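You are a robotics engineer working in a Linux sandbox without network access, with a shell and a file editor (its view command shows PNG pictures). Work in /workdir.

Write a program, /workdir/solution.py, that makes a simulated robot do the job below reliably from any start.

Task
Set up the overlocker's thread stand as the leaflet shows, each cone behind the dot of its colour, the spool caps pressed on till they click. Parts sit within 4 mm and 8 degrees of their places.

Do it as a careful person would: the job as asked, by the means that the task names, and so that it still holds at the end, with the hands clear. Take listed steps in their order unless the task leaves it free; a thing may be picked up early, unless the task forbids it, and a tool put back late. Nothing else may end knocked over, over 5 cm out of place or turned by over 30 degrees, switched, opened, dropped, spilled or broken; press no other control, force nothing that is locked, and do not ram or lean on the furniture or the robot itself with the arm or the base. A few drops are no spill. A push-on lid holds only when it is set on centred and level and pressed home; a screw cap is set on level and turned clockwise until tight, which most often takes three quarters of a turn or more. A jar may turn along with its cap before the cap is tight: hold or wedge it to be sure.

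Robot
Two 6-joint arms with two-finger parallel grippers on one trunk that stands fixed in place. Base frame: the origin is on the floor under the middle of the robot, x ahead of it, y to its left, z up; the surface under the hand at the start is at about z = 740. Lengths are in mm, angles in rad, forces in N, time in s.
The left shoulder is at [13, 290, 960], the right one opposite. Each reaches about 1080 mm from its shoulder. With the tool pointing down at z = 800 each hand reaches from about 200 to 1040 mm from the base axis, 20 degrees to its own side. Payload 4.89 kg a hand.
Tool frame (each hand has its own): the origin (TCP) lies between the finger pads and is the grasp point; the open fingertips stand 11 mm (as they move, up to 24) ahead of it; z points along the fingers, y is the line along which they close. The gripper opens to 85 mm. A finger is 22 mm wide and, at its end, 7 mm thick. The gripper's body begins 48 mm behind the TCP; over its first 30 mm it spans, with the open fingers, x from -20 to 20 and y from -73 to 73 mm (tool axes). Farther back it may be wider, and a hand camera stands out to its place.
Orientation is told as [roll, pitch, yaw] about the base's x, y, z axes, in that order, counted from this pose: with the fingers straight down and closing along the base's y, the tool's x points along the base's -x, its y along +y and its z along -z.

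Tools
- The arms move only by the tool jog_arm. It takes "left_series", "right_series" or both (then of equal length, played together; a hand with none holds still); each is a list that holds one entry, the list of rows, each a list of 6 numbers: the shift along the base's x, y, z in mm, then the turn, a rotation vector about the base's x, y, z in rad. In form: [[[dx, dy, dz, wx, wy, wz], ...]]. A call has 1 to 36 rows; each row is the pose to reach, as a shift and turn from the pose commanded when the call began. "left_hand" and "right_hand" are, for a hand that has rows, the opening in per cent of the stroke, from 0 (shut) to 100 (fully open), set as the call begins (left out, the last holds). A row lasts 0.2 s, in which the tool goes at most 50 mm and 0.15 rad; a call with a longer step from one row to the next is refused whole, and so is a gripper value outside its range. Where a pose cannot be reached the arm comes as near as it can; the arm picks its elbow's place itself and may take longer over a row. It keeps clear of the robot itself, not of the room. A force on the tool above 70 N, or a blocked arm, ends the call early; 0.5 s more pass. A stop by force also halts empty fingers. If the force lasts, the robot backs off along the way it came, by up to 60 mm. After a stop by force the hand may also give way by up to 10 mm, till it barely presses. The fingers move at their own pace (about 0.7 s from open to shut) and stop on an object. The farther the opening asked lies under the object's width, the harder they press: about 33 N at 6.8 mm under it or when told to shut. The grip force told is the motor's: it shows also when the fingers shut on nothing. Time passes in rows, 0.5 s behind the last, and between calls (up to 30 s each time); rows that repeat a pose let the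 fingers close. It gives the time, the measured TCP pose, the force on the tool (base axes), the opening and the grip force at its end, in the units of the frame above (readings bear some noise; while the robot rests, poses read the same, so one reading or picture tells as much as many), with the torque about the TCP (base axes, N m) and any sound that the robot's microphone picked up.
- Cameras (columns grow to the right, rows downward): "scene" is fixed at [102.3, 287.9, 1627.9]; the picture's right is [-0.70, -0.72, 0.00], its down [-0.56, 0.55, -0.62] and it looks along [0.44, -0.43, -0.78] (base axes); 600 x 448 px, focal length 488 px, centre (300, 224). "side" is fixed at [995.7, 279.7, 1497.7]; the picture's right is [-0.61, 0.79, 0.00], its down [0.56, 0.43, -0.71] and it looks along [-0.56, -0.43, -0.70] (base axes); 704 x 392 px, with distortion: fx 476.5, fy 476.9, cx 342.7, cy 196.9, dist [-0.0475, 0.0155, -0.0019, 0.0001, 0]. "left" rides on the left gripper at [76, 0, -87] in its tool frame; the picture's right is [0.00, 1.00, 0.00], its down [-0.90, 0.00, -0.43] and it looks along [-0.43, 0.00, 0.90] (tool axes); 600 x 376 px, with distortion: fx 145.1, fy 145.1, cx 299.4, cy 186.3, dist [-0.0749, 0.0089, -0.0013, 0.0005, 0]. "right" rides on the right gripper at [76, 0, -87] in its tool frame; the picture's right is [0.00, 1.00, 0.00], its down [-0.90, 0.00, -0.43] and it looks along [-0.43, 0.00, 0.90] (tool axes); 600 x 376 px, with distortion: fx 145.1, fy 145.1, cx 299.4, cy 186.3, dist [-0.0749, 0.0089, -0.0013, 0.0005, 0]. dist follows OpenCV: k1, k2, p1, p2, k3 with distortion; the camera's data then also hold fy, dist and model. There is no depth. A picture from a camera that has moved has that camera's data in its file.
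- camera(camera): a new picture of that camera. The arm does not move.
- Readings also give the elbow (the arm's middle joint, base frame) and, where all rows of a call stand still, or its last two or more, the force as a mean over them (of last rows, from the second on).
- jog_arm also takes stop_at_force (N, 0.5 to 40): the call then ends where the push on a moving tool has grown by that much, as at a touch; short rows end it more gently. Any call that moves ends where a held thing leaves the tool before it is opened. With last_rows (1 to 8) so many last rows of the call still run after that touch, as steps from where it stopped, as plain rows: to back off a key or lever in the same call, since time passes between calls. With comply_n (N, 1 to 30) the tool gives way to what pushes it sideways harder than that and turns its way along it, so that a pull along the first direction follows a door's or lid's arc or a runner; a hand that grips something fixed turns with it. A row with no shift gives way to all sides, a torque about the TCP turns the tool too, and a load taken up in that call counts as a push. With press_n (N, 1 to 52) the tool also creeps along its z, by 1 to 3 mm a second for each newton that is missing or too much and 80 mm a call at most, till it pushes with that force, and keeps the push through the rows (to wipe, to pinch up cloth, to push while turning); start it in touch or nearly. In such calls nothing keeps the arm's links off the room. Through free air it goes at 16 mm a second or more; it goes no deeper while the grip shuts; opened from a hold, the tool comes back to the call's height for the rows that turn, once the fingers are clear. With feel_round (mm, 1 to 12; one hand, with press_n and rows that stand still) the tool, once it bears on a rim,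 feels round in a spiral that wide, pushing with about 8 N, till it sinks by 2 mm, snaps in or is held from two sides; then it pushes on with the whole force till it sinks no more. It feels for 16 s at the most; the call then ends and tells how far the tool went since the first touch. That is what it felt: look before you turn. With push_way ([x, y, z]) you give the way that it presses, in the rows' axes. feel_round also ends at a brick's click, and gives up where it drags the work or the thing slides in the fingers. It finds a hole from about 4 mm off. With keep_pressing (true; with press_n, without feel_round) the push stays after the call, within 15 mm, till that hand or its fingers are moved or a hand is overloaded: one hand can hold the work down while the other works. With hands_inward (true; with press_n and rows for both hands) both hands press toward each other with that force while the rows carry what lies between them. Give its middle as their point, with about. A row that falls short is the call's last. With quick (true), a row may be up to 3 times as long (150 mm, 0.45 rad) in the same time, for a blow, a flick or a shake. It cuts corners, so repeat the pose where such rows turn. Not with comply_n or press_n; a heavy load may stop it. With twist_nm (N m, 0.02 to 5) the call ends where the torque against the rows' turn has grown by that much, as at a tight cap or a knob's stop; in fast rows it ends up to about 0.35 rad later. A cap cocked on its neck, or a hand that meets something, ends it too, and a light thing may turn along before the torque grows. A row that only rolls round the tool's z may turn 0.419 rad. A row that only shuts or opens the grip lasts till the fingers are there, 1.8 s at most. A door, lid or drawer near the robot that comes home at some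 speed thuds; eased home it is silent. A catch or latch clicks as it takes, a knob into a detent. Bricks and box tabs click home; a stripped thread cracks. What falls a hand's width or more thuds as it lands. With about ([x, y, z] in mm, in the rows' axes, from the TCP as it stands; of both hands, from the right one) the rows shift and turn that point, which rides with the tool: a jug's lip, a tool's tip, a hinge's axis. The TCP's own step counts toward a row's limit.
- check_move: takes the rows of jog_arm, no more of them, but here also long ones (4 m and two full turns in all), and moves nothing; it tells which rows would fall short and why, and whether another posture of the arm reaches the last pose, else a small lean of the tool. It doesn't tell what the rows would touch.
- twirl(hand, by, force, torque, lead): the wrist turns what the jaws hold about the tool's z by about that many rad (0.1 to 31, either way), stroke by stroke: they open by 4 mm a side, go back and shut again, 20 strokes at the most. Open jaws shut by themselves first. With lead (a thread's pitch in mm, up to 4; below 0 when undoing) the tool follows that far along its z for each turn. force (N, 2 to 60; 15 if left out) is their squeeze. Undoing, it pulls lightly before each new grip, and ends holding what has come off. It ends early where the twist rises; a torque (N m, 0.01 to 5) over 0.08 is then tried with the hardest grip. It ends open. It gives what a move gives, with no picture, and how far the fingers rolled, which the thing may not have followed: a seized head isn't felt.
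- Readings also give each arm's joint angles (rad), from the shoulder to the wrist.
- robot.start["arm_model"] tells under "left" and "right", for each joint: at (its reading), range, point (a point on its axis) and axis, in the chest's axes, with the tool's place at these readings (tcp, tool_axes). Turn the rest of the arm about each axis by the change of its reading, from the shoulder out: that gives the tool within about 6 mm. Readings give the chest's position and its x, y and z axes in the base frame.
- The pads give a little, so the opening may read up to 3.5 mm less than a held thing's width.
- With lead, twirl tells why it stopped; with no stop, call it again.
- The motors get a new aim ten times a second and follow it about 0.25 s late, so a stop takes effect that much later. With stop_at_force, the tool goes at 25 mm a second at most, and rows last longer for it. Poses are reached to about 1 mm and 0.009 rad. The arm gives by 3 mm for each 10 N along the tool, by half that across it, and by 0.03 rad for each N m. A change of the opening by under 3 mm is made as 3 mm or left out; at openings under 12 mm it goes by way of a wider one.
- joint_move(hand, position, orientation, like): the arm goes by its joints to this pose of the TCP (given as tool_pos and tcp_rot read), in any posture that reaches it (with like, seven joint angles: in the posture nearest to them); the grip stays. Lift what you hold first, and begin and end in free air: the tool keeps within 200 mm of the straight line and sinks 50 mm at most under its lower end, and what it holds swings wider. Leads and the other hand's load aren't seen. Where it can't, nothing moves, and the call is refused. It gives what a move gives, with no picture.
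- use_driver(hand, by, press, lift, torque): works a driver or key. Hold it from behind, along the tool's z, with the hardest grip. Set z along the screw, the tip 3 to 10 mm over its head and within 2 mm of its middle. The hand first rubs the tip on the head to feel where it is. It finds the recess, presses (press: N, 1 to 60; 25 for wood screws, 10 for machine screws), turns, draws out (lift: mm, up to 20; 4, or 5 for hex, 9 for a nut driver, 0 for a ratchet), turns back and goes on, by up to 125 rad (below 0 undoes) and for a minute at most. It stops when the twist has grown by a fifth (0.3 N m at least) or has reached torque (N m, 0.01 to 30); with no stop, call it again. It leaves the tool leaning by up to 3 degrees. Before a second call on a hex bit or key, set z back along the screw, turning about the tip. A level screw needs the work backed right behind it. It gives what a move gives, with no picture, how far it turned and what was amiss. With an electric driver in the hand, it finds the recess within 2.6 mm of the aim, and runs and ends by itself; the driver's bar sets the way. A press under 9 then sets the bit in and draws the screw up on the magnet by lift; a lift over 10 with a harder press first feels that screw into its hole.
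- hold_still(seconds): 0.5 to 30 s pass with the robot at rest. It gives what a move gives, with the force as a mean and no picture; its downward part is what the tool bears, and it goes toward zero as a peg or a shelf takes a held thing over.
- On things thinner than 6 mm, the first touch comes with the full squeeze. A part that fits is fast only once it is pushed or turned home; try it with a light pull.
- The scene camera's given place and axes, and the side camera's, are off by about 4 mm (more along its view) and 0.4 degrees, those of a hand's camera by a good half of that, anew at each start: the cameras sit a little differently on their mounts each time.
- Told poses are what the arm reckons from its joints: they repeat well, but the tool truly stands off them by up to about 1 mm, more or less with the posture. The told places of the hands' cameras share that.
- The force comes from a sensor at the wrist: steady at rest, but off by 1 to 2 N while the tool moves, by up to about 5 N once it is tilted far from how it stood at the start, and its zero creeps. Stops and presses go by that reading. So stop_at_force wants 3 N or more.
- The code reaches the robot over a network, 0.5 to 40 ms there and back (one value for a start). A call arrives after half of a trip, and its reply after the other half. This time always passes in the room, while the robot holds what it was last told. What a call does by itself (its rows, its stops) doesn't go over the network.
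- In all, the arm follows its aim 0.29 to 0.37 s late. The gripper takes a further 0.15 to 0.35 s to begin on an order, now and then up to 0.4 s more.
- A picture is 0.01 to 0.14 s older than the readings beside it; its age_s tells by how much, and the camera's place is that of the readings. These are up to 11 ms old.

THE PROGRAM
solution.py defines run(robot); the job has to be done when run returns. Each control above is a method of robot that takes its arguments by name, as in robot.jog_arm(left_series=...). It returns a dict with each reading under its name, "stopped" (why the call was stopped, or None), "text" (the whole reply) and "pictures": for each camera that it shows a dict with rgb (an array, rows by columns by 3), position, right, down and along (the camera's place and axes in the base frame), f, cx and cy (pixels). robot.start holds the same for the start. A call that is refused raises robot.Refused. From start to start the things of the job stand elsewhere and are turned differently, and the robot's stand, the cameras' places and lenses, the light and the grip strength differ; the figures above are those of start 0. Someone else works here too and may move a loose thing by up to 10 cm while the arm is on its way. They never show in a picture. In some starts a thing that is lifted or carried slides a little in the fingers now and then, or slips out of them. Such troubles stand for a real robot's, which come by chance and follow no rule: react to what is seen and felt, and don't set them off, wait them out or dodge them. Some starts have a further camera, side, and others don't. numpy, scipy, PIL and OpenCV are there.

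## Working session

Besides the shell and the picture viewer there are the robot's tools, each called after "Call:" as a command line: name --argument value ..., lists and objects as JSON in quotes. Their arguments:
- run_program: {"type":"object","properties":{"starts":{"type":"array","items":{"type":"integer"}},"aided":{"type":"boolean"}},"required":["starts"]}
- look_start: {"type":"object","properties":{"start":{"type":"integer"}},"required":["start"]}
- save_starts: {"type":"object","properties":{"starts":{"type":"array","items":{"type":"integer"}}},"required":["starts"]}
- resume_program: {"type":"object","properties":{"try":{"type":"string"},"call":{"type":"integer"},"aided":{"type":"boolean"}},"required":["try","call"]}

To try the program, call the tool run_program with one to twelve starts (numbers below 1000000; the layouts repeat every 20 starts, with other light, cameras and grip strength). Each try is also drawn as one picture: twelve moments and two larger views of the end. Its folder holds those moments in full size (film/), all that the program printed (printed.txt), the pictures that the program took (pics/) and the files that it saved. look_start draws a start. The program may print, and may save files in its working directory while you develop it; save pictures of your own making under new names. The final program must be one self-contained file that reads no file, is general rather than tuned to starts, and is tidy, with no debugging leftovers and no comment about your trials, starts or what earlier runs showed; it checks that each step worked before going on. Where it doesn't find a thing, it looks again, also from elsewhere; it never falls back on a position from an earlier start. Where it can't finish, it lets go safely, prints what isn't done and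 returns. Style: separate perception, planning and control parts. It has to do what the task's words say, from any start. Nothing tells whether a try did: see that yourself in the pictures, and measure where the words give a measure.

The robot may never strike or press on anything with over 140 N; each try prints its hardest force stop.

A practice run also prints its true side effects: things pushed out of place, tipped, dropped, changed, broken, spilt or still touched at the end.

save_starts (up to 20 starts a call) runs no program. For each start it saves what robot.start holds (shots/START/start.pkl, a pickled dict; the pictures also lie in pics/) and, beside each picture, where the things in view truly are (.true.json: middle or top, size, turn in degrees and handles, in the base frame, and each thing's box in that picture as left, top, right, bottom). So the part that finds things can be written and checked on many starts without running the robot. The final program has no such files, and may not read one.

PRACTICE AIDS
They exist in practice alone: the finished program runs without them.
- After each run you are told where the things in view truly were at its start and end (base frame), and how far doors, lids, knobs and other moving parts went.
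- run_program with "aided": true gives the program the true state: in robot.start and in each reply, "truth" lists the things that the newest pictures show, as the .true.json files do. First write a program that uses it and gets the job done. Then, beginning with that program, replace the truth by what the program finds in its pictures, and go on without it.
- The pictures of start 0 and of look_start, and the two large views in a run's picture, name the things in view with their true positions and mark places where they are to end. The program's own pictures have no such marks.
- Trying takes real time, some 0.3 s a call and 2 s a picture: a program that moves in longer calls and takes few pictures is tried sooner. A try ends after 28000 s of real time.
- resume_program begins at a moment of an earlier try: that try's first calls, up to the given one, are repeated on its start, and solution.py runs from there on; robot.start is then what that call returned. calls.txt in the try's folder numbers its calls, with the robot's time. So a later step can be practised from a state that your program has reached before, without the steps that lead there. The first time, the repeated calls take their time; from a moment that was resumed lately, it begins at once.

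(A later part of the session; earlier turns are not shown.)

```bash
cd /workdir && cat src/d_plan.py
```

```text
# ======================================================================================
# Planning
# ======================================================================================

MAX_TILT = 1.1      # of the tool from straight down
LAST_DROP = 2.5     # a part may be let go that high over the mat
HOVER = 20          # between a part and the top of what it goes on or in


def cheapest_first(options):
    """The items of (cost, item) pairs in the order of their costs, without those of infinite cost."""
    return [item for cost, item in sorted(options, key=lambda option: option[0]) if cost < np.inf]


class Terrain:
    """The height of whatever stands on the table, as seen from above."""
    CELL = 2.0

    def __init__(self, scene, things, floor):
        self.corner = scene.home[:2] - [600, 900]
        self.floor, self.scene = floor, scene
        self.tops = np.zeros((550, 900), np.float32)
        if scene.mat:
            outline = np.int32(self._cells(scene.mat.skin()))[::-1].T
            cv2.fillConvexPoly(self.tops, cv2.convexHull(outline), float(scene.level))
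        for thing in things:
            points = thing.bulk()
            np.maximum.at(self.tops, self._cells(points), points[:, 2])
        self.widened = functools.lru_cache(maxsize=None)(self._widened)

    def _cells(self, points):
        cells = np.round((points[:, :2] - self.corner) / self.CELL).astype(int)
        return tuple(np.clip(cells, 0, np.array(self.tops.shape) - 1).T)

    def _widened(self, margin):
        size = 2 * round(margin / self.CELL) + 1
        return cv2.dilate(self.tops, cv2.getStructuringElement(cv2.MORPH_ELLIPSE, (size, size)))

    def depth(self, points, margin):
        """How far the points must rise to pass over everything within the margin round them."""
        return float((np.maximum(self.widened(margin)[self._cells(points)], self.floor) - points[:, 2]).max())

    def share_blocked(self, points, margin):
        return float((self.widened(margin)[self._cells(points)] > points[:, 2]).mean())

    def depth_in_leaflet(self, points):
        """The same for the space where the leaflet may stand."""
        behind = points[:, 0] - self.scene.leaflet_x
        near = (behind > 0) & (np.abs(points[:, 1] - self.scene.home[1]) < 400)
        tops = self.scene.level + np.minimum(3.5 * behind[near], 265)
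        return float((tops - points[near, 2]).max(initial=-1000))

    def clearing(self, points, margin):
        return max(self.depth(points, margin), self.depth_in_leaflet(points))


class Workspace:
    """Rules of thumb for where one arm moves with ease."""

    def __init__(self, root, side):
        self.root, self.side = np.array(root, float), side

    def bearing(self, pose):
        return float(np.arctan2(pose.p[1] - self.root[1], pose.p[0] - self.root[0]))

    def swing_and_yaw(self, pose):
        """The tool's lean and its yaw, the yaw counted so that the wrist never winds up."""
        swing = turn_between(-Z, pose.axis)
        yaw = Pose(R=swing.T @ pose.R @ DOWN).yaw
        return Pose().turn_to(Pose(R=swing)), self.bearing(pose) + wrap(yaw - self.bearing(pose))

    def strain(self, pose):
        """Zero where the arm is at ease, over 1 where it is stretched, cramped or wound too far."""
        wrist = pose.p - 242 * pose.axis - self.root
        outward = unit(wrist * [1, 1, 0])
        radius = wrist @ outward
        link = unit(np.cross(np.cross(Z, outward), -pose.axis))
        reach = np.linalg.norm(np.sqrt(max(radius ** 2 - 134 ** 2, 0)) * outward + wrist[2] * Z - 100 * link)
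        wound = abs(self.swing_and_yaw(pose)[1] - self.bearing(pose))
        return max(0, (reach - 780) / 35, (320 - radius) / 70, (wound - 2.3) / 0.4)

    def between(self, start, end, step=25, turn_step=0.12):
        """Poses from the start to the end, both included, in even steps."""
        (swing0, yaw0), (swing1, yaw1) = self.swing_and_yaw(start), self.swing_and_yaw(end)
        turning = np.linalg.norm(swing1 - swing0) + abs(yaw1 - yaw0)
        count = int(max(np.linalg.norm(end.p - start.p) / step, turning / turn_step)) + 1
        return [Pose(start.p + share * (end.p - start.p),
                     turn(swing0 + share * (swing1 - swing0)) @ turn((yaw0 + share * (yaw1 - yaw0)) * Z) @ DOWN)
                for share in np.linspace(0, 1, count + 1)]

    def route(self, start, end, body, terrain, laden):
        """A path that clears the terrain with the body's points; with a load, no higher than needed."""
        straight = self.between(start, end, 8, 0.045)
        gone = np.array([np.linalg.norm((pose.p - start.p)[:2]) for pose in straight])
        best = None
        for bow in (0, -45, 45, -90) if laden and gone[-1] > 150 else (0,):
            bows = bow * np.minimum(1, np.minimum(gone, gone[-1] - gone) / 90)
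            poses = [pose.shifted(aside * X) for pose, aside in zip(straight, bows)]
            need = [pose.p[2] + 10 + terrain.clearing(pose.apply(body), 9) for pose in poses]
            need = maximum_filter1d(need, 9)    # the arm cuts corners
            need = np.minimum(np.maximum.accumulate(need), np.maximum.accumulate(need[::-1])[::-1])
            heights = np.maximum(need, min(start.p[2], end.p[2]) if laden else [pose.p[2] for pose in poses])
            poses = [pose.at_height(z) for pose, z in zip(poses, heights)]
            cost = (heights.mean() + 0.2 * abs(bow) + 100 * max(map(self.strain, poses[::3]))
                    + max(0, terrain.scene.home[0] - 160 - min(pose.p[0] for pose in poses)))
            if best is None or cost < best[0]:
                best = cost, poses
        poses = best[1]
        return [poses[0], *poses[:-1:2 if laden else 3], poses[-1], poses[-1], end]

    def viewpoints(self, point, offset, yaw, tilt, terrain, gap):
        """Tool poses that have the point at that offset from the camera, nearest to the wish first."""
        options = []
        for swerve, lean in itertools.product(wrap(all_round(12)), (0, -0.3, 0.3)):
            rotation = turn((yaw + swerve) * Z) @ turn(-(tilt + lean) * Y) @ DOWN
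            pose = Pose(point - rotation @ (CAMERA + offset), rotation)
            lift = max(0, 12 + terrain.clearing(pose.apply(hand_skin(gap)), 10))
            pose = pose.shifted(lift * Z)
            if self.strain(pose) < 1:
                options.append((abs(swerve) + 3 * abs(lean) + lift / 60 + 2 * self.strain(pose), pose))
        return cheapest_first(options)


@dataclass(eq=False)
class Grip:
    """A way to hold a part: the tool's pose in the part's frame, but for a spin about its axis."""
    pose: Pose
    width: float
    opening: float
    lean: float = 0         # of the tool against the part's axis
    from_above: bool = False
    give: float = 3.5       # the jaws may shut that much farther than the width


def grips_for(shape, angle):
    """The grips square to the axis that may suit a part which is at that angle from upright."""
    rules = shape.handling
    for lean, side in itertools.product(np.pi / 16 * np.arange(-15, 17), rules.sides):
        rotation, spin = turn(-lean * Y) @ DOWN, Pose(R=turn(side * Z))
        way, sin, cos = rotation[:, 2], np.sin(lean), np.cos(lean)
        if abs(lean) < MAX_TILT:
            beyond = 12 * abs(sin)
            if angle > 1:
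                beyond = min(beyond, rules.width / 2 - 1.2 - 11 * cos)
            tips = np.array([np.sign(lean) * beyond, 0, rules.lowest + 11 * abs(sin)])
            yield Grip(spin * Pose(tips - fingertip_depth(rules.width) * way, rotation),
                       rules.width, rules.width + rules.spare, lean, from_above=True)
        elif rules.rests:
            for beyond, across in ((6, 0), (4, 0), (4, 3 * np.sign(lean))):
                tips = rules.waist * Z + min(beyond, rules.girth / 2 - 1.2) * way + across * np.cross(way, Y)
                yield Grip(spin * Pose(tips - fingertip_depth(rules.girth) * way, rotation),
                           rules.girth, rules.girth + 20, lean)


def tip_clearance(shape, grip, angle):
    """How high the fingertips are over the ground when the part rests at that angle, leaning to the tool."""
    up = np.array([-np.sign(grip.lean) * np.sin(angle), 0, np.cos(angle)])
    corners = grip.pose.apply([(x, 0, fingertip_depth(grip.width)) for x in (-11, 11)])
    return (corners @ up).min() - (shape.skin @ up).min()


def turning_grips(shape, angle, end):
    """The grips that can turn a part from one angle against upright to another, the least tilted first."""
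    options = []
    for grip in grips_for(shape, angle):
        tilt = max(abs(angle - abs(grip.lean)) * (angle > 0.5), abs(end - abs(grip.lean)))
        if tilt < MAX_TILT and tip_clearance(shape, grip, end) > -LAST_DROP:
            if angle < 1 or tip_clearance(shape, grip, angle) > 0.8:
                options.append((tilt, grip))
    return cheapest_first(options)


def ends_for(shape, angle):
    """The angles at which a part that is now at that angle may be set down, the most useful first."""
    rules = shape.handling
    return (*rules.rights, *[rest for rest in rules.rests if rest < min(3, angle + 0.7)])


def pinches_for(part):
    """Tool poses that have some stretch of the part between the pads, with its width and a cost."""
    shape, skin = part.shape, part.skin()
    sizes = shape.high - shape.low
    length, lengthwise = sizes.max(), part.pose.R[:, sizes.argmax() if sizes.max() > 60 else 2]
    stations = np.linspace(-1, 1, 9) * (length / 2 - 10) if length > 80 else (0, -6, 6)
    for station, yaw, tilt in itertools.product(stations, all_round(24), (0, -0.4, 0.4, -0.8, 0.8)):
        rotation = turn(yaw * Z) @ turn(tilt * Y) @ DOWN
        frame = Pose(part.centre + station * (lengthwise if length > 80 else rotation[:, 0]), rotation)
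        skew = np.arcsin(min(1, abs(lengthwise @ frame.R[:, 1])))
        skew = skew if length > 80 else min(skew, np.pi / 2 - skew)
        between = frame.local(skin)
        between = between[np.abs(between[:, 0]) < 12]
        if len(between) == 0 or (length > 60 and skew > 0.2):
            continue
        (_, left, near), (_, right, far) = between.min(0), between.max(0)
        width, beyond = round(right - left), min(8, (far - near) / 2)
        if width < 73:
            tool = frame * Pose((0, (left + right) / 2, (near + far) / 2 + beyond - fingertip_depth(width)))
            yield tool, width, beyond, 2 * abs(tilt) + 4 * abs(station) / length + width / 25 + 3 * skew


@dataclass
class Plan:
    """Where a part is picked and where it is let go, as tool poses in the part's frame."""
    grip: Grip
    pick: Pose
    place: Pose
    spot: Pose = None   # where it is set down on the mat, if it does not go to its seat


class Planner:
    """Chooses grips for one part that the arm reaches and that keep the hand clear of everything."""

    def __init__(self, scene, workspace, reaches, part):
        self.scene, self.workspace, self.reaches = scene, workspace, reaches
        self.part, self.shape, self.angle = part, part.shape, angle_between(part.pose.axis, Z)
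        others = scene.things(but=part)
        self.elsewhere = Terrain(scene, others, scene.table)
        # What the part rests on is no higher than its underside, however that was measured.
        underside = part.skin()[:, 2].min()
        self.around = Terrain(scene, others, min(scene.table, underside))
        self.around.tops[np.abs(self.around.tops - underside) < 3] = underside
        self.pick = functools.lru_cache(maxsize=None)(self._pick)

    def cost(self, tool, grip, terrain, rise):
        """How awkward the tool's pose is; infinite if it will not do."""
        tilt, roll = angle_between(tool.axis, -Z), abs(tool.R[2, 1])
        if tilt > MAX_TILT or roll > 0.45:
            return np.inf
        strain = max(self.workspace.strain(tool), self.workspace.strain(tool.shifted(rise * Z)))
        skin = tool.apply(np.r_[hand_skin(grip.width), hand_skin(grip.opening)])
        if strain >= 1 or terrain.depth(skin, 2) >= 0:
            return np.inf
        crowding = sum(terrain.depth(skin, margin) > 0 for margin in (4, 8, 14))
        wish = -self.workspace.side * np.pi / 2 + wrap(2 * self.scene.base.pose.yaw) / 2
        swerve = abs(wrap(self.workspace.swing_and_yaw(tool)[1] - wish))
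        return 2 * tilt + 6 * roll + crowding + 2 * strain + swerve + max(0, terrain.depth_in_leaflet(skin)) / 15

    def holds(self, pose, grip, terrain, rise=60):
        """The ways to hold the part in that pose with that grip, the best first."""
        holds = [Pose(R=turn(spin * Z)) * grip.pose for spin in all_round(self.shape.handling.symmetry)]
        return cheapest_first((self.cost(pose * hold, grip, terrain, rise), hold) for hold in holds)

    def reachable(self, pose, holds, rise=60):
        return next((hold for hold in holds[:4] if self.reaches(pose * hold, rise)), None)

    def is_untried(self, hold):
        tool = self.part.pose * hold
        return all(np.linalg.norm(tool.turn_to(failed)) + np.linalg.norm(tool.p - failed.p) / 40 > 0.45
                   for failed in self.part.setbacks if failed)

    def _pick(self, grip):
        holds = self.holds(self.part.pose, grip, self.around)
        return self.reachable(self.part.pose, list(filter(self.is_untried, holds)))

    def to_seat(self, seat, rise):
        """A plan that takes the part to its seat in one go, or None."""
        if self.angle > 0.1 and not (self.shape in RODS and (self.angle < 0.28 or abs(self.angle - np.pi / 2) < 0.02)):
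            return None     # its pose in the jaws would be too uncertain
        for grip in turning_grips(self.shape, self.angle, 0):
            holds = self.holds(seat, grip, self.elsewhere, rise) if grip.from_above else []
            pick = holds and self.pick(grip)
            if pick and self.shape is MAST:     # it goes in turned as it stood in the rack, if it can
                holds.sort(key=lambda hold: np.linalg.norm((seat * hold).turn_to(self.part.pose * pick)) > 0.8)
            place = pick and self.reachable(seat, holds, rise)
            if place:
                return Plan(grip, pick, place)
        return None

    def to_mat(self, near):
        """A plan that sets the part down on a free spot, as nearly upright as may be, or None."""
        rules = self.shape.handling
        for end in ends_for(self.shape, self.angle):
            for grip in turning_grips(self.shape, self.angle, end):
                landing = self.pick(grip) and self.landing(grip, end, near)
                if landing:
                    return Plan(grip, self.pick(grip), *landing)
        rests = sorted((*rules.rights[:1], *rules.rests), key=lambda rest: abs(rest - self.angle))
        for grip in self.pinches()[:12]:
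            if self.reaches(self.part.pose * grip.pose, 60):
                for end in (*rests[:2], self.angle):
                    landing = self.landing(grip, end, near)
                    if landing:
                        return Plan(grip, grip.pose, *landing)
        return None

    def pinches(self):
        """Makeshift grips for a part that is hemmed in, the best first."""
        part, options = self.part, []
        for tool, width, beyond, cost in pinches_for(part):
            for opening in (width + 14, width + 7):
                lift = max(0, 1 + self.around.depth(tool.apply(np.r_[hand_skin(width), hand_skin(opening)]), 2))
                raised = tool.shifted(lift * Z)
                grip = Grip(part.pose.inverse() * raised, width, opening, give=0.6 * width)
                if lift < beyond - 0.5 and self.is_untried(grip.pose) and self.passes_part(raised, opening):
                    options.append((cost + lift / 3 + self.cost(raised, grip, self.around, 60), grip))
                    break
        return cheapest_first(options)

    def passes_part(self, tool, opening):
        """Whether the open hand comes down to that pose without touching the part."""
        trail = tool.apply(hand_skin(opening)) + np.arange(0, 60, 3)[:, None, None] * Z
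        return not self.shape.contains(self.part.pose.local(trail)).any()

    def slide(self, way):
        """How far the part should slide that way to lie freest, and what share of it that frees."""
        shape, terrain = self.shape, self.around
        inset = (shape.skin[::3] - shape.middle) * (1 - 6 / (shape.high - shape.low))
        core = self.part.pose.apply(shape.middle + inset)
        gains = {0: 0}
        for length in range(30, 220, 10):
            moved = core + length * way
            off_table = np.any(np.abs(self.scene.mat.pose.local(moved.mean(0))[:2]) > (190, 420))
            if off_table or terrain.share_blocked(moved, 0) > terrain.share_blocked(core, 0) + 0.03:
                break
            gains[length] = terrain.share_blocked(core, 22) - terrain.share_blocked(moved, 22)
        return max(gains.items(), key=lambda item: min(item[1], 0.7))

    def shove(self):
        """Where the shut fingers start to push the part into the open, and by what shift; or None."""
        part, skin, fist, options = self.part, self.part.skin(), Grip(Pose(), 0, 0), []
        for heading in self.scene.base.pose.yaw + all_round(16):
            way, across = turn(heading * Z)[:, :2].T
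            length, gain = self.slide(way)
            if gain < 0.05:
                continue
            rear = skin[skin @ way < (skin @ way).min() + 3].mean(0)
            for aside, side, tilt in itertools.product((0, -10, 10), (-1, 1), (0, -0.4, 0.4)):
                rotation = turn((heading + side * np.pi / 2) * Z) @ turn(tilt * Y) @ DOWN
                tips = rear - 18 * way + aside * across
                tips[2] = skin[:, 2].min() + 2.5 + 11 * abs(np.sin(tilt))
                tool = Pose(tips - fingertip_depth(0) * rotation[:, 2], rotation)
                cost = max(self.cost(tool.shifted(gone * way), fist, self.around, 60)
                           for gone in range(0, length + 11, 10))
                if cost < np.inf and self.passes_part(tool, 0):
                    options.append((cost + length / 50 + abs(aside) / 10 - 8 * gain, (tool, (length + 9) * way)))
        return next(((tool, shift) for tool, shift in cheapest_first(options)[:12]
                     if self.reaches(tool, 60) and self.reaches(tool.shifted(shift), 60)), None)

    def landing(self, grip, angle, near):
        """A hold and a pose in which the part can be set down on a free piece of the mat, or None."""
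        shape, terrain = self.shape, self.elsewhere
        spots = self.scene.mat.pose.apply([(x, y, 0) for x in range(-110, 111, 20) for y in range(-350, 351, 20)])
        spots[:, 2] = self.scene.level

        def awkwardness(spot):
            crowding = sum(terrain.depth(spot[None] + Z, margin) > 0 for margin in (30, 40, 56, 76))
            strain = self.workspace.strain(Pose(spot + 60 * Z, DOWN))
            return 150 * crowding + np.linalg.norm(spot - near) + 300 * strain

        onward = [other for end in (0, *ends_for(shape, angle)) if end < angle - 0.7
                  for other in turning_grips(shape, angle, end)]
        tried = []
        for spot in sorted(spots, key=awkwardness):
            if len(tried) == 10 or any(np.linalg.norm(spot - other) < 35 for other in tried):
                continue
            tried.append(spot)
            for yaw in np.pi + all_round(8) if shape is not GUIDE else (0, -0.8, 0.8, 1.57):
                pose = resting(shape, angle, yaw, spot[2]).shifted(spot * [1, 1, 0])
                skin = pose.apply(shape.skin)
                if terrain.depth(skin + Z, 10) > 0 or self.scene.ground(skin).min() < spot[2] - 4:
                    continue
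                if angle > 1 and not any(self.holds(pose, other, terrain) for other in onward):
                    continue
                hold = self.reachable(pose, self.holds(pose.shifted(LAST_DROP * Z), grip, terrain))
                if hold:
                    return hold, pose
        return None
```

```bash
cd /workdir && cat src/c_scene.py src/e_control.py
```

```text
TABLE_LEVEL = 740
SURE, PLAUSIBLE = 0.5, 0.36                 # ratings
LEVEL = (4, 4, 0.7, 0.002, 0.002, 0.05)     # the spread of a thing that stands on a known level
FREE = (5, 5, 4, 0.15, 0.15, 0.1)           # of one that may lean or lie
PIVOTING = (1, 1, 1, 0.05, 0.05, 0.03)      # and of one that is held at one point


def all_round(count):
    return np.arange(count) * 2 * np.pi / count


def best_distinct(candidates, polish, count, threshold):
    """Polishes the leading candidates and keeps the best that are different things."""
    leading = []
    for candidate in candidates:
        if len(leading) < 2 * count + 6 and not any(
                candidate.distance(other) < 8 and angle_between(candidate.pose.axis, other.pose.axis) < 0.3
                for other in leading):
            leading.append(candidate)
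    kept = []
    for thing in sorted(map(polish, leading), key=lambda thing: -thing.score):
        if thing.score > threshold and not any(thing.overlaps(other) for other in kept):
            kept.append(thing)
    return kept[:count]


def cut_short(thing, views, others):
    """The match, rated down if it is a lying rod that is only a piece of some longer edge."""
    if thing.shape not in RODS or abs(thing.pose.axis[2]) > 0.9:
        return thing
    along = 0.6 * thing.shape.height * thing.pose.axis
    beyond = rate(thing, views, others, np.array([along, -along])).max()
    return Thing(thing.shape, thing.pose, thing.score - 2 * max(0, beyond - 0.6 * thing.score))


def find_base(view, middle, reach):
    stances = [resting(BASE, 0, yaw, TABLE_LEVEL + MAT_THICKNESS) for yaw in all_round(120)]
    found = best_distinct(search(BASE, [view], stances, middle, reach, step=4),
                          lambda base: refine(base, [view], (5, 5, 5, 0.002, 0.002, 0.05)), 1, SURE)
    return found[0] if found else None


def find_pushed(thing, views, riders):
    """The pose of a base or rack that was pushed along with the things on it, or None."""
    def polish(candidate):
        motion = candidate.pose * thing.pose.inverse()
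        return refine(candidate, views, LEVEL, [Thing(rider.shape, motion * rider.pose) for rider in riders])

    stances = [resting(thing.shape, 0, thing.pose.yaw + swing, thing.pose.p[2])
               for swing in np.arange(-0.8, 0.8, 0.05)]
    found = best_distinct(search(thing.shape, views, stances, thing.pose.p[:2], 160, step=4), polish, 1, SURE)
    return found[0].pose if found else None


def read_dots(base, views):
    """The colours of the base's dots, in the order of its slots."""
    dots = base.pose.apply([ring(3, BASE_HEIGHT, 8)[0] + [DOT_X, y, 0] for y in SLOTS])
    tints = sum(sample(view.tint * view.clear[..., None], view.project(dots)).sum(1) for view in views)
    hues = np.arctan2(tints[:, 1], tints[:, 0])
    return max(itertools.permutations(COLOURS),
               key=lambda order: sum(np.cos(hue - HUES[colour][0]) for hue, colour in zip(hues, order)))


def end_for_end(rod):
    return Thing(rod.shape, Pose(rod.pose.apply(rod.shape.height * Z), rod.pose.R @ turn(np.pi * X)), rod.score)


def tip_first(spindle, views, others):
    """A fallen spindle, taken so that its tip is the darker end."""
    shade = []
    for rod in (spindle, end_for_end(spindle)):
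        points = rod.pose.apply(line(86 * Z, 94 * Z, 2)[0])
        levels = np.concatenate([sample(view.level, view.project(points))[view.sees(points, others)]
                                 for view in views])
        shade.append(levels.mean() if len(levels) > 3 else np.nan)
    return end_for_end(spindle) if shade[1] < 0.85 * shade[0] else spindle


def in_hole(rod, foot, wide, views, others):
    """Measures a rod whose foot is in a hole; in a wide one it may lean against the rim."""
    straight = turn_between(rod.pose.axis, Z) @ rod.pose.R
    start = rod.laid(0, foot[2]) if rod.pose.axis[2] > 0.99 else Thing(rod.shape, Pose(foot, straight))
    upright = refine(start, views, LEVEL, others)
    if upright.score > 0.65 or not wide:
        return upright
    poses = [Pose(foot, turn(0.19 * turn(way * Z) @ X) @ straight) for way in all_round(12)]
    leaning = max((refine(Thing(rod.shape, pose), views, PIVOTING, others, pivot=foot, reaches=(5, 3, 2))
                   for pose in poses), key=lambda fit: fit.score)
    return leaning if leaning.score > max(upright.score + 0.1, PLAUSIBLE) and leaning.pose.axis[2] < 0.99 else upright


class Scene:
    """What is known to be on the table."""

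    def __init__(self, base):
        self.base, self.mat, self.rack = base, None, None
        self.level = base.pose.p[2]             # the top of the mat
        self.home = base.pose.p.copy()
        self.leaflet_x = self.home[0] + 115     # the leaflet leans back from no nearer than this
        self.loose = []
        self.fitted = []                        # (shape, pose on the base)
        self.phantoms = []                      # matches that turned out to be nothing

    def stand(self, pose=None):
        """The base and the parts fitted on it."""
        pose = pose or self.base.pose
        return [Thing(self.base.shape, pose), *[Thing(shape, pose * seat) for shape, seat in self.fitted]]

    def things(self, but=None):
        return [thing for thing in (*self.stand(), self.rack, *self.loose) if thing not in (None, but)]

    @property
    def table(self):
        return self.level - MAT_THICKNESS

    def levels(self):
        return self.level, self.table, self.level + BASE_HEIGHT

    def ground(self, points):
        """The height of the table, mat, rack or base under each point."""
        heights = np.full(len(points), self.table if self.mat else self.level)
        for thing in filter(None, (self.mat, self.rack, self.base)):
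            over = np.all(np.abs(thing.pose.local(points)[:, :2]) < thing.shape.high[:2], axis=1)
            heights[over] = thing.pose.p[2] + thing.shape.height
        return heights

    def settle(self, thing, views, others, seats=()):
        """Measures a loose thing; it is taken to rest squarely unless it clearly leans on something."""
        shape = thing.shape
        if shape in RODS and thing.pose.axis[2] > 0.96:
            for hole in (*seats, *self.rack_holes()):
                if np.linalg.norm((hole.p - thing.pose.p)[:2]) < 7:
                    return in_hole(thing, hole.p, hole not in seats, views, others)
            if thing.pose.axis[2] > 0.99:
                return refine(thing.laid(0, self.ground(thing.pose.p[None])[0]), views, LEVEL, others)
        free = refine(thing, views, FREE, others)
        free.score -= 0.15 * (not self.leans(free, others))
        angle, skin = angle_between(free.pose.axis, Z), free.skin()
        rest = min((0, *shape.handling.rests) if shape.handling else (0,), key=lambda rest: abs(rest - angle))
        if abs(rest - angle) > 0.35:
            return free
        levels = [*np.unique(self.ground(skin)), *[seat.p[2] for seat in seats if rest == 0]]
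        level = min(levels, key=lambda z: abs(z - skin[:, 2].min()))
        square = refine(free.laid(rest, level), views, LEVEL, others, reaches=(3, 2, 1.5))
        return square if square.score > free.score - 0.04 else free

    def leans(self, thing, others):
        """Whether the thing lies across an edge or against another thing, without being sunk in the ground."""
        skin = thing.skin()[::3]
        heights = skin[:, 2] - self.ground(skin)
        if thing.pose.axis[2] < 0.98 and (heights < -2.5).mean() > 0.08:
            return False
        if np.ptp(skin[:, 2] - heights) > 5 and heights.min() < 3:
            return True
        return any(other.shape.encloses(other.pose.local(skin - drop * Z)).any()
                   for other in others if other not in (self.base, self.rack) for drop in (0, 3))

    def find(self, shape, views, stances, count, step=3.0):
        """Up to so many things of that shape that are not known yet."""
        others = self.things()
        candidates = search(shape, views, stances, self.home[:2] - [60, 0], (240, 620), others, step)
        return best_distinct(candidates, lambda thing: self.settle(thing, views, others), count,
                             0.42 if shape.round else PLAUSIBLE)

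    def standing(self, shape, yaws=(0,)):
        return [resting(shape, 0, yaw, self.level) for yaw in yaws]

    def find_rack(self, views):
        """Finds the rack and the rods in it; tells whether it did."""
        self.rack, self.loose = None, []
        for self.rack in self.find(RACK, views, self.standing(RACK, all_round(90)[:45]), 1, step=4):
            self.loose = self.rods_in_rack(views)
        return self.rack is not None

    def find_mat(self, views):
        stances = [resting(MAT, 0, yaw, self.table) for yaw in np.arange(-0.2, 0.21, 0.02)]
        fits = [refine(match, views, (4, 4, 0.1, 0.0002, 0.0002, 0.02), self.things())
                for match in search(MAT, views, stances, self.home[:2], 150, step=4, count=6)]
        self.mat = max(fits, key=lambda mat: mat.score)
        self.leaflet_x = self.mat.skin()[:, 0].max() + 20

    def take_stock(self, views):
        """Finds the rack, the mat and the parts that stand on it or half off its edge."""
        self.find_rack(views)
        self.find_mat(views)
        for shape in CONES.values():
            self.loose += self.find(shape, views, self.standing(shape), 1)
        self.loose += self.find(GUIDE, views, self.standing(GUIDE, all_round(120)), 1)
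        for shape in (HOLDER, CAP):
            astride = [resting(shape, 0.33, yaw, self.table) for yaw in all_round(4)]
            beside = resting(shape, 0, 0, self.table)
            self.loose += self.find(shape, views, [*self.standing(shape), *astride, beside], 4)

    def rods_in_rack(self, views):
        others = self.things()
        pairs = [[refine(Thing(shape, hole), views, (1, 1, 0.7, 0.002, 0.002, 0.01), others, reaches=(2, 1.5))
                  for shape in RODS] for hole in self.rack_holes()]
        tallest = max(pairs, key=lambda pair: pair[1].score - pair[0].score)
        return [pair[1] if pair is tallest else pair[0] for pair in pairs]

    def rack_holes(self):
        return [self.rack.pose * Pose((0, y, 0)) for y in RACK_HOLES] if self.rack else []

    def postures(self, shape):
        """The ways in which a part may have come to rest, over the origin."""
        angles = [(0, yaw) for yaw in all_round(1 if shape.round else 120)]
        for angle in shape.handling.rests:
            angles += [(angle, yaw) for yaw in all_round(1 if angle == np.pi else int(24 + shape.radius))]
        stances = [resting(shape, angle, yaw, level) for angle, yaw in angles for level in self.levels()]
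        if shape in RODS:
            stances += [resting(shape, np.pi / 2 + slope, yaw, self.level)
                        for slope in (-0.6, -0.4, -0.2, 0.2, 0.4, 0.6) for yaw in all_round(72)]
        return stances

    def perches(self, seats):
        """Poses in the seats, part way down to them and on top of the stand's rods."""
        tops = [thing.pose.apply(thing.shape.height * Z) for thing in self.stand()[1:]
                if thing.shape in RODS]
        return [*seats, *[seat.shifted(height * Z) for seat in seats for height in (12, 24)],
                *[Pose(top - depth * Z, self.base.pose.R) for top in tops for depth in (0, 7)]]

    def find_strays(self, shape, views, middle, reach, seats):
        """The best matches for a part that may stand, lie, lean or sit in any of the seats."""
        others = self.things()
        views = [view.without([self.mat, *others]) for view in views]
        near, far = np.clip([middle[0] - reach[0], middle[0] + reach[0]], *self.mat.pose.p[0] + [-200, 215])
        found = search(shape, views, self.postures(shape), ((near + far) / 2, middle[1]),
                       ((far - near) / 2, reach[1]), others, count=320)
        if shape in RODS:
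            found += [self.settle(Thing(shape, hole), views, others, seats) for hole in (*seats, *self.rack_holes())]
        else:
            found += [refine(Thing(shape, perch), views, (1, 1, 3, 0.05, 0.05, 0.02), others)
                      for perch in self.perches(seats)]
        found.sort(key=lambda thing: -thing.score)

        def polish(thing):
            thing = cut_short(self.settle(thing, views, others, seats), views, others)
            thing.score -= 0.15 * sum(map(thing.overlaps, self.phantoms))
            return thing

        return [thing for thing in best_distinct(found, polish, 4, 0.15)
                if not any(map(thing.overlaps, self.loose))]

    def examine(self, part, views, seats):
        """The part in the posture that close views from several sides agree on best."""
        others = self.things(but=part)
        views = [view.without([self.mat, *others]) for view in views]
        shape = part.shape
        rotations = [part.pose.R, part.pose.R @ turn(np.pi * (Z if shape is GUIDE else X))]
        if shape not in (SPINDLE, MAST, GUIDE):
            rotations += [turn(yaw * Z) @ turn(angle * Y) for angle in (0, 0.5, *shape.handling.rests)
                          for yaw in all_round(12 if 0 < angle < np.pi else 1)]
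        waist = shape.handling.waist * Z
        fits = [refine(Thing(shape, Pose(part.pose.apply(waist) - rotation @ waist, rotation)),
                       views, FREE, others, reaches=(5, 3, 2)) for rotation in rotations]
        fits.sort(key=lambda thing: -thing.score)
        best = max((cut_short(self.settle(fit, views, others, seats), views, others) for fit in fits[:8]),
                   key=lambda thing: thing.score)
        return tip_first(best, views, others) if shape is SPINDLE and abs(best.pose.axis[2]) < 0.9 else best

    def follow_base(self, views, load=None):
        """Measures the base anew; tells whether it was found about where it was."""
        others = [*self.things()[1:], *filter(None, [load])]
        base = refine(self.base, views, (2, 2, 0.3, 0.001, 0.001, 0.01), others)
        if base.score < PLAUSIBLE or base.distance(self.base) > 4:
            return False
        self.base = base
        return True

    def find_pushed_base(self, views):
        pose = find_pushed(self.base, views, self.stand()[1:])
        self.base.pose = pose or self.base.pose
        return pose is not None

    def find_pushed_rack(self, views):
        rods = [thing for thing in self.loose
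                if any(np.linalg.norm(thing.pose.p - hole.p) < 6 for hole in self.rack_holes())]
        pose = self.rack and find_pushed(self.rack, views, rods)
        if pose:
            motion = pose * self.rack.pose.inverse()
            for thing in (self.rack, *rods):
                thing.pose = motion * thing.pose


def measure_load(view, load, others):
    """The held part as the picture shows it; it may have slid down, which does not show on a rod."""
    shape = load.shape
    slides = np.zeros(1) if shape in RODS else np.arange(-2, shape.height - shape.handling.lowest)
    scores = rate(load, [view], others, -slides[:, None] * Z) - 0.005 * np.abs(slides)
    slid = Thing(shape, load.pose.shifted(-slides[scores.argmax()] * Z))
    closing = view.tool.R[:, 1]
    across = unit(np.cross(closing, Z))
    pitch = 0.005 if angle_between(view.tool.axis, -Z) < 0.5 else 0.03
    fitted = refine(slid, [view], (0.4, 0.15, 1.5, 0.002, pitch, 0.002), others,
                    np.c_[across, closing, np.cross(across, closing)], view.tool.apply(12 * Z), (3, 2, 1.5))
    return fitted if fitted.score > 0.3 else load


# ======================================================================================
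# Control
# ======================================================================================

class Mishap(Exception):
    """Something did not go as planned."""


class OutOfReach(Mishap):
    """The arm cannot get there."""


class NotFound(Mishap):
    """No picture shows the part."""


class Dropped(Mishap):
    """The part has left the fingers."""

    def __init__(self, shape):
        super().__init__(f"the {shape.name} slipped out of the fingers")
        self.shape = shape


class Arm:
    """One arm with its gripper and camera."""

    def __init__(self, robot, name):
        self.robot, self.name = robot, name
        self.side = 1 if name == "left" else -1
        root = np.add(robot.start["arm_model"][name]["point"][0], robot.start["chest position"])
        self.workspace = Workspace(root, self.side)
        self.mount = Pose()
        self.load = None    # the held part, with its pose in the tool frame
        self.width = 0      # of the held part
        self.snapped = False
        self._note(robot.start)

    def _note(self, reply):
        self.snapped |= "snap" in reply.get("text", "")
        if self.name + "_tool_pos" in reply:
            rotation = Rotation.from_euler("xyz", reply[self.name + "_tcp_rot"]).as_matrix()
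            self.pose = Pose(reply[self.name + "_tool_pos"], rotation @ DOWN)
            self.gap = float(reply[self.name + "_finger_gap"])
        if self.load and (self.gap < self.width - 4 or "left the tool" in (reply.get("stopped") or "")):
            shape, self.load = self.load.shape, None
            raise Dropped(shape)

    def _series(self, poses):
        rows = [[*map(float, pose.p - self.pose.p), *map(float, self.pose.turn_to(pose))] for pose in poses]
        return {self.name + "_series": [rows]}

    def _jog(self, poses, opening=None, **options):
        if opening is not None:
            options[self.name + "_hand"] = float(np.clip(opening / 0.85, 0, 100))
        try:
            reply = self.robot.jog_arm(**self._series(poses), **options)
        except self.robot.Refused as refusal:
            raise Mishap(f"a move was refused: {refusal}") from refusal
        self._note(reply)
        return reply["stopped"]

    def held(self):
        """The held part as it stands in the room."""
        return self.load and Thing(self.load.shape, self.pose * self.load.pose)

    def body(self, opening=None):
        """Points on the hand and on its load, in the tool frame."""
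        skins = [hand_skin(round(gap)) for gap in (self.gap, opening) if gap is not None]
        return np.concatenate(skins + ([self.load.bulk()] if self.load else []))

    def look(self):
        reply = self.robot.camera(camera=self.name)
        self._note(reply)
        return View(reply["pictures"][self.name], self.pose, self.gap, self.mount)

    def pause(self, seconds):
        self._note(self.robot.hold_still(seconds=seconds))

    def reaches(self, pose, rise=0):
        """Whether the arm gets to the pose, to that much above it and a little to either side."""
        aside = 6 * unit((pose.p - self.workspace.root) * [1, 1, 0])
        above = pose.shifted(rise * Z)
        poses = self.workspace.between(self.pose, above, 300, 0.8)[1:]
        first = len(poses)
        poses += [above.shifted(aside), above.shifted(-aside), pose.shifted(-aside), pose.shifted(aside)]
        try:
            text = self.robot.check_move(**self._series(poses))["text"]
        except self.robot.Refused:
            return False
        return all(int(row) < first for row in re.findall(r"\d+", text.split("(")[0])) and "no clear" not in text

    def move(self, path, opening=None, step=30):
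        """Goes through the poses in free air."""
        rows = []
        for start, end in zip([self.pose, *path], path):
            count = max(np.linalg.norm(end.p - start.p) / step, np.linalg.norm(start.turn_to(end)) / 0.14)
            rows += [start.toward(end, share) for share in np.linspace(0, 1, int(count) + 2)[1:]]
        rows.append(path[-1])
        for first in range(0, len(rows), 36):
            batch = rows[first:first + 36]
            stopped = self._jog(batch, opening)
            if stopped:
                raise Mishap(f"the {self.name} arm was stopped: {stopped}")
        if np.linalg.norm(self.pose.p - path[-1].p) > 4:
            self._jog([self.pose.toward(path[-1], share) for share in (0.3, 0.6, 1, 1)])
        if np.linalg.norm(self.pose.p - path[-1].p) > 8:
            raise Mishap(f"the {self.name} arm fell short")

    def rise(self, height, step=30):
        self.move([self.pose.shifted(height * Z)], step=step)

    def aim(self, pose, point=np.zeros(3), tolerance=0.5):
        """Brings a point of the tool frame exactly to where it is in that pose.

        The joints ignore very short moves, so each correction takes a run-up.
        """
        run_up = 8 * turn(self.workspace.bearing(pose) * Z) @ [0.6, 0.8, 0.4]
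        for _ in range(3):
            miss = pose.apply(point) - self.pose.apply(point)
            if np.linalg.norm(miss[:2]) < tolerance and abs(miss[2]) < 3:
                return
            self.move([pose.shifted(run_up), pose.shifted(run_up), pose])

    def feel(self, shift, force, step=5.0):
        """Goes straight by the shift till the push has grown by the force; tells whether it did."""
        shares = np.linspace(0, 1, min(36, int(np.linalg.norm(shift) / step) + 1) + 1)[1:]
        poses = [self.pose.shifted(share * shift) for share in shares]
        return self._jog(poses, stop_at_force=force) is not None

    def lower(self, distance, force, step=5.0):
        return self.feel(-distance * Z, force, step)

    def open(self, opening):
        self.load = None
        self._jog([self.pose], opening)

    def shut(self):
        self._jog([self.pose], 0)
        return self.gap
```

```bash
cd /workdir && cat src/a_geometry.py
```

```text
"""Sets up an overlocker's thread stand with a two-armed robot.

The order is the leaflet's: spindles, cone holders, cones, spool caps, mast, thread guide.
Lengths are in mm, angles in rad, forces in N.

  Geometry    poses and the shapes of the parts and of the hand
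  Perception  finds the shapes in the hand cameras' pictures and measures their poses
  Planning    chooses grips and paths
  Control     moves the arms, by sight and by touch
  Job         the steps of the leaflet, their checks and the ways out of mishaps
"""
import collections
import contextlib
import copy
import functools
import itertools
import re
from dataclasses import dataclass

import cv2
import numpy as np
from scipy.ndimage import maximum_filter1d
from scipy.spatial import cKDTree
from scipy.spatial.transform import Rotation

# ======================================================================================
# Geometry
# ======================================================================================

X, Y, Z = np.eye(3)


def unit(v):
    return v / np.maximum(np.linalg.norm(v, axis=-1, keepdims=True), 1e-9)


def turn(vector):
    return Rotation.from_rotvec(vector).as_matrix()


def turn_between(a, b):
    """The shortest turn that takes the direction a to the direction b."""
    axis = np.cross(a, b)
    if np.linalg.norm(axis) < 1e-6:
        axis = np.cross(a, X if abs(a[0]) < 0.9 else Y)
    return turn(unit(axis) * angle_between(a, b))


def angle_between(a, b):
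    return float(np.arccos(np.clip(a @ b, -1, 1)))


def wrap(angle):
    return (angle + np.pi) % (2 * np.pi) - np.pi


class Pose:
    """A position p and a rotation matrix R."""

    def __init__(self, p=(0, 0, 0), R=np.eye(3)):
        self.p = np.array(p, float)
        self.R = np.array(R, float)

    def __mul__(self, other):
        return Pose(self.apply(other.p), self.R @ other.R)

    def apply(self, points):
        return np.asarray(points) @ self.R.T + self.p

    def local(self, points):
        return (np.asarray(points) - self.p) @ self.R

    def inverse(self):
        return Pose(-self.p @ self.R, self.R.T)

    def shifted(self, shift):
        return Pose(self.p + shift, self.R)

    def at_height(self, z):
        return Pose([self.p[0], self.p[1], z], self.R)

    def turn_to(self, other):
        return Rotation.from_matrix(other.R @ self.R.T).as_rotvec()

    def toward(self, other, share):
        return Pose(self.p + share * (other.p - self.p), turn(share * self.turn_to(other)) @ self.R)

    @property
    def axis(self):
        return self.R[:, 2]

    @property
    def yaw(self):
        return float(np.arctan2(self.R[1, 0], self.R[0, 0]))


def line(a, b, step):
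    """Evenly spread points between a and b, and the direction at each."""
    a, b = np.asarray(a, float), np.asarray(b, float)
    count = max(1, round(np.linalg.norm(b - a) / step))
    shares = (np.arange(count) + 0.5) / count
    return a + shares[:, None] * (b - a), np.tile(unit(b - a), (count, 1))


def ring(radius, height, count):
    """Evenly spread points on a circle round the z axis, and the direction at each."""
    angles = np.arange(count) * 2 * np.pi / count
    cos, sin = np.cos(angles), np.sin(angles)
    return (np.c_[radius * cos, radius * sin, np.full(count, height)],
            np.c_[-sin, cos, np.zeros(count)])


def stacked(pieces):
    """Joins a list of equally built tuples of arrays into one such tuple."""
    return tuple(np.concatenate(column) for column in zip(*pieces))


class Lathe:
    """A solid turned round the z axis.

    The profile runs outward along the bottom, up the outside and back in, as rows of
    (radius, height, whether that corner shows as an edge, material up to the next corner).
    """
    CELL = 0.2

    def __init__(self, profile):
        corners = np.array([row[:2] for row in profile], float)
        self.faces = [(a, b, unit(np.array([b[1] - a[1], a[0] - b[0]])), row[3])
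                      for a, b, row in zip(corners, np.roll(corners, -1, 0), profile)]
        self.rings = stacked([self._ring(row, self.faces[i - 1], self.faces[i]) for i, row in enumerate(profile)])
        radius, height = corners.max(0)
        self.low, self.high = np.array([-radius, -radius, 0]), np.array([radius, radius, height])
        section = np.zeros((int(height / self.CELL) + 12, int(radius / self.CELL) + 12), np.uint8)
        cv2.fillPoly(section, [np.round(corners / self.CELL + [0, 5]).astype(np.int32)], 1)
        self.section = cv2.erode(section, np.ones((5, 5), np.uint8)) > 0

    @staticmethod
    def _ring(corner, *faces):
        """A corner's points, their directions, its sharpness and the normals of the faces that meet there."""
        radius, height, sharp, _ = corner
        points, ways = ring(radius, height, int(12 + 1.5 * radius))
        normals = [out * np.cross(ways, Z) + up * Z for _, _, (out, up), _ in faces]
        return points, ways, np.full(len(points), sharp), np.stack(normals, 1)

    def contains(self, points):
        rows, columns = self.section.shape
        column = (np.hypot(points[..., 0], points[..., 1]) / self.CELL + 0.5).astype(int)
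        row = (points[..., 2] / self.CELL + 5.5).astype(int)
        return self.section[np.clip(row, 0, rows - 1), np.minimum(column, columns - 1)]

    def edges(self, eye):
        points, ways, sharp, normals = self.rings
        facing = (normals * (eye - points)[:, None]).sum(2) > 0
        shows = sharp | ((facing[:, 0] != facing[:, 1]) & (np.hypot(points[:, 0], points[:, 1]) > 6))
        found = [(points[shows], ways[shows])]
        distance, bearing = np.hypot(eye[0], eye[1]), np.arctan2(eye[1], eye[0])
        for (r0, h0), (r1, h1), (out, up), _ in self.faces:
            if out < 0.3 or abs(h1 - h0) < 4:
                continue
            cos = (out * r0 - up * (eye[2] - h0)) / (out * distance + 1e-9)
            if abs(cos) < 1:
                for angle in bearing + np.arccos(cos) * np.array([-1, 1]):
                    way = np.array([np.cos(angle), np.sin(angle), 0])
                    found.append(line(r0 * way + h0 * Z, r1 * way + h1 * Z, 3))
        return stacked(found)

    def patches(self):
        for a, b, (out, up), material in self.faces:
            if material:
                for radius, height in line(a, b, 12)[0]:
                    points = ring(radius, height, 10)[0]
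                    normals = out * unit(points * [1, 1, 0]) + up * Z
                    yield points, normals, np.full(len(points), material)


class Block:
    """A box along the axes."""

    def __init__(self, low, high, material=None, step=7):
        self.low, self.high = np.minimum(low, high) * 1.0, np.maximum(low, high) * 1.0
        self.material = material
        self.corners = np.array(list(itertools.product(*zip(self.low, self.high))))
        self.creases = stacked([line(a, b, min(step, np.linalg.norm(b - a) / 2))
                                for a, b in itertools.combinations(self.corners, 2)
                                if np.count_nonzero(a != b) == 1])

    def contains(self, points, margin=-0.3):
        return np.all((points > self.low - margin) & (points < self.high + margin), axis=-1)

    def edges(self, eye):
        return self.creases

    def patches(self):
        if not self.material:
            return
        for axis, side in itertools.product(range(3), (-1, 1)):
            ticks = [line([a], [b], 25)[0][:, 0] for a, b in zip(self.low, self.high)]
            ticks[axis] = [self.high[axis] if side > 0 else self.low[axis]]
            points = np.array(list(itertools.product(*ticks)))
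            yield (points, np.tile(side * np.eye(3)[axis], (len(points), 1)),
                   np.full(len(points), self.material))


class Wire(Block):
    """A box that takes up room but is too thin to show."""

    def edges(self, eye):
        return np.zeros((0, 3)), np.zeros((0, 3))


class Mark:
    """A round or square outline without bulk that faces up: a dot, a hole's mouth, an eye."""

    def __init__(self, middle, radius, material=None, square=False):
        self.low = self.high = np.array(middle, float)
        self.material = material
        if square:
            corners = radius * np.array([X + Y, Y - X, -X - Y, X - Y])
            points, ways = stacked([line(a, b, 3) for a, b in zip(corners, np.roll(corners, 1, 0))])
        else:
            points, ways = ring(radius, 0, 12)
        self.creases = points + middle, ways

    def contains(self, points):
        return np.zeros(points.shape[:-1], bool)

    def edges(self, eye):
        return self.creases

    def patches(self):
        if self.material:
            points = self.low + 0.7 * (self.creases[0][::2] - self.low)
            yield points, np.tile(Z, (len(points), 1)), np.full(len(points), self.material)


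class Shape:
    """The form of a thing. Its origin is the middle of its foot as it stands upright."""

    def __init__(self, name, solids, handling=None, step=3.0):
        self.name, self.solids, self.handling = name, solids, handling
        self.round = isinstance(solids[0], Lathe)
        self.low = np.min([solid.low for solid in solids], axis=0)
        self.high = np.max([solid.high for solid in solids], axis=0)
        self.height = self.high[2]
        self.middle = self.height / 2 * Z
        patches = [patch for solid in solids for patch in solid.patches()]
        self.patches = stacked(patches) if patches else None
        self.skin = self._skin(step)
        self.bulk = np.concatenate([self.skin * [share, share, 1] for share in
                                    ((1, 0.65, 0.3) if self.round and self.high[0] > 10 else (1,))])
        self.radius = np.linalg.norm(self.skin - self.middle, axis=1).max()

    def contains(self, points):
        inside = np.zeros(points.shape[:-1], bool)
        near = np.all((points > self.low) & (points < self.high), axis=-1)
        inside[near] = np.any([solid.contains(points[near]) for solid in self.solids], axis=0)
        return inside

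    def encloses(self, points):
        """Which points lie within the shape's box or, of a round one, its cylinder."""
        inside = np.all((points > self.low - 1) & (points < self.high + 1), axis=-1)
        if self.round:
            inside &= np.hypot(points[:, 0], points[:, 1]) < self.high[0] + 1
        return inside

    def edges(self, eye):
        """Points on the edges and outlines that an eye there may see, with their directions."""
        return stacked([solid.edges(eye) for solid in self.solids])

    def _skin(self, step):
        """Points spread over the surface."""
        points = []
        for solid in self.solids:
            if isinstance(solid, Lathe):
                for a, b, _, _ in solid.faces:
                    points += [ring(r, h, int(2 * r) + 1)[0] for r, h in [a, *line(a, b, step)[0]]]
            elif isinstance(solid, Block):
                ticks = [np.linspace(a, b, int((b - a) / step) + 2)
                         for a, b in zip(solid.low, solid.high)]
                grid = np.stack(np.meshgrid(*ticks), -1).reshape(-1, 3)
                points.append(grid[~solid.contains(grid)])
            else:
                points.append(solid.creases[0])
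        return np.concatenate(points)


@dataclass(frozen=True)
class Handling:
    """How a part is held, and how it behaves when it is let go."""
    lowest: float           # from above, the fingers come down to this height over its foot
    width: float            # what lies between the pads then
    waist: float            # from the side or from below it is held at this height
    girth: float            # what lies between the pads then
    spare: float            # the jaws open this much wider
    rests: tuple = ()       # the angles from upright at which it can lie
    rights: tuple = ()      # the angles from which it settles upright on the table
    symmetry: int = 24      # so many spins about its axis leave it the same
    sides: tuple = (0,)     # the different ways in which the jaws may close across it


COLOURS = ("blue", "red", "green", "yellow")
SLOTS = (-96, -32, 32, 96)  # the places along the base's y; the dots lie toward its -x
SPINDLE_X, DOT_X, MAST_X = -8, -42, 36
BASE_HEIGHT, HOLE_DEPTH, MAT_THICKNESS = 24, 18, 9
RACK_HOLES = (-90, -45, 0, 45, 90)


def cone_shape(colour):
    return Shape(colour + " cone", [Lathe([
        (19, 0, True, "pale"), (22.6, 0, True, None), (22.6, 3, True, None), (18.5, 3, False, None),
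        (19.9, 5, True, None), (20.5, 8, False, colour), (19, 56, False, colour),
        (14.6, 61, True, None), (15, 66, True, "pale"), (11.5, 66, True, None)])],
        Handling(34, 39.5, 33, 40.5, 22, rests=(1.64, np.pi), rights=(0, 0.2)))


BASE = Shape("base", [
    Block((-52, -135, 0), (52, 135, BASE_HEIGHT), "white"), Mark((MAST_X, 0, BASE_HEIGHT), 5.3, square=True),
    *[Mark((SPINDLE_X, y, BASE_HEIGHT), 5.4) for y in SLOTS],
    *[Mark((DOT_X, y, BASE_HEIGHT), 6.5, "coloured") for y in SLOTS]])
MAT = Shape("mat", [Block((-160, -400, 0), (160, 400, MAT_THICKNESS), "brown")], step=20)
RACK = Shape("rack", [Block((-18, -108, 0), (18, 108, 16), "metal"),
                      *[Mark((0, y, 16), 5.5) for y in RACK_HOLES]])
SPINDLE = Shape("spindle", [Lathe([     # the shaft's flanks mirror what it lies on, so it looks slim
    (0, 0, False, None), (5, 0, False, None), (4.2, 0.1, True, "steel"), (4.2, 83.9, False, None),
    (5, 84, True, "dark"), (5, 96, True, "dark"), (0, 96, False, None)])],
    Handling(57, 10, 48, 10, 17, rests=(np.pi / 2,)))
HOLDER = Shape("cone holder", [Lathe([
    (5.3, 0, True, "grey"), (22, 0, True, None), (22, 4, True, "grey"), (10.8, 4, True, "grey"),
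    (10.8, 17, False, "grey"), (8.5, 26, True, None), (5.3, 26, True, None)])],
    Handling(7, 21.6, 2, 44, 22, rests=(2.12, np.pi), rights=(0, 0.3, 0.6)))
CONES = {colour: cone_shape(colour) for colour in COLOURS}
CAP = Shape("spool cap", [Lathe([
    (6.3, 0, True, "dark"), (8.3, 0, False, "dark"), (11.6, 6.5, False, "dark"), (16, 6.5, True, None),
    (16, 9.5, False, "dark"), (9.5, 9.5, True, "dark"), (9.2, 22, False, "dark"), (0, 22, False, None),
    (0, 14, False, None), (5.2, 14, False, None)])],
    Handling(11.5, 20, 8.5, 32, 22, rests=(0.77, 2.03, np.pi), rights=(0, 0.35)))
MAST = Shape("mast", [Block((-5, -5, 0), (5, 5, 150), "steel", step=4)],
             Handling(112, 10, 75, 10, 17, rests=(np.pi / 2,), symmetry=4))
RODS = (SPINDLE, MAST)
GUIDE = Shape("thread guide", [
    Block((-11, -11, 0), (11, 11, 20), "white", step=4), Block((-6, -104, 0), (6, 104, 12), "white"),
    *[Wire((-38, y - 1, 3), (-6, y + 1, 5)) for y in SLOTS],
    *[Mark((SPINDLE_X - MAST_X, y, 4), 5.5, "coloured") for y in SLOTS]],
    Handling(3, 22, 10, 22, 24, rights=(0,), symmetry=1, sides=(-np.pi / 2, np.pi / 2)))

DOWN = np.diag([-1.0, 1.0, -1.0])   # the tool's axes: fingers down, closing along the base's y
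CAMERA = np.array([76.0, 0, -87])   # in the tool frame


def fingertip_depth(gap):
    """How far the fingertips stand ahead of the TCP; they swing on links 57 mm long."""
    return 24 - 57 + np.sqrt(57 ** 2 - (gap / 2 - 5.4) ** 2)


def hand_blocks(gap):
    """The fingers, their links and the palm, in the tool frame."""
    tip, half = fingertip_depth(gap), gap / 2
    blocks = [((-20, -40, -50), (20, 40, -85))]
    for side in (-1, 1):
        blocks += [((-11, side * half, tip), (11, side * (half + 7.5), tip - 8)),
                   ((-11, side * half, tip - 7), (11, side * (half + 14), tip - 40)),
                   ((-20, side * (half - 1), tip - 38), (20, side * (half + 20), -80)),
                   ((-14, side * (half + 10), tip - 40), (14, side * (half + 36), tip - 60)),
                   ((-20, side * 20, -48), (20, side * (0.3 * gap + 55), -85))]
    return [Block(low, high) for low, high in blocks]


@functools.lru_cache(maxsize=None)
def hand_skin(gap):
    """Points all over the hand, its camera and its wrist, in the tool frame."""
    behind = [Block((-42, -42, -76), (42, 42, -170)), Block((52, -23, -74), (106, 23, -122)),
              Block((-58, -58, -170), (58, 58, -290))]
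    return np.r_[Shape("fingers", hand_blocks(gap), step=7).skin, Shape("wrist", behind, step=12).skin]


def resting(shape, angle, yaw, level):
    """The shape tipped over by the angle and lying on that level, its middle over the origin."""
    rotation = turn(yaw * Z) @ turn(angle * Y)
    return Pose(np.r_[-(rotation @ shape.middle)[:2], level - (shape.skin @ rotation[2]).min()], rotation)
```

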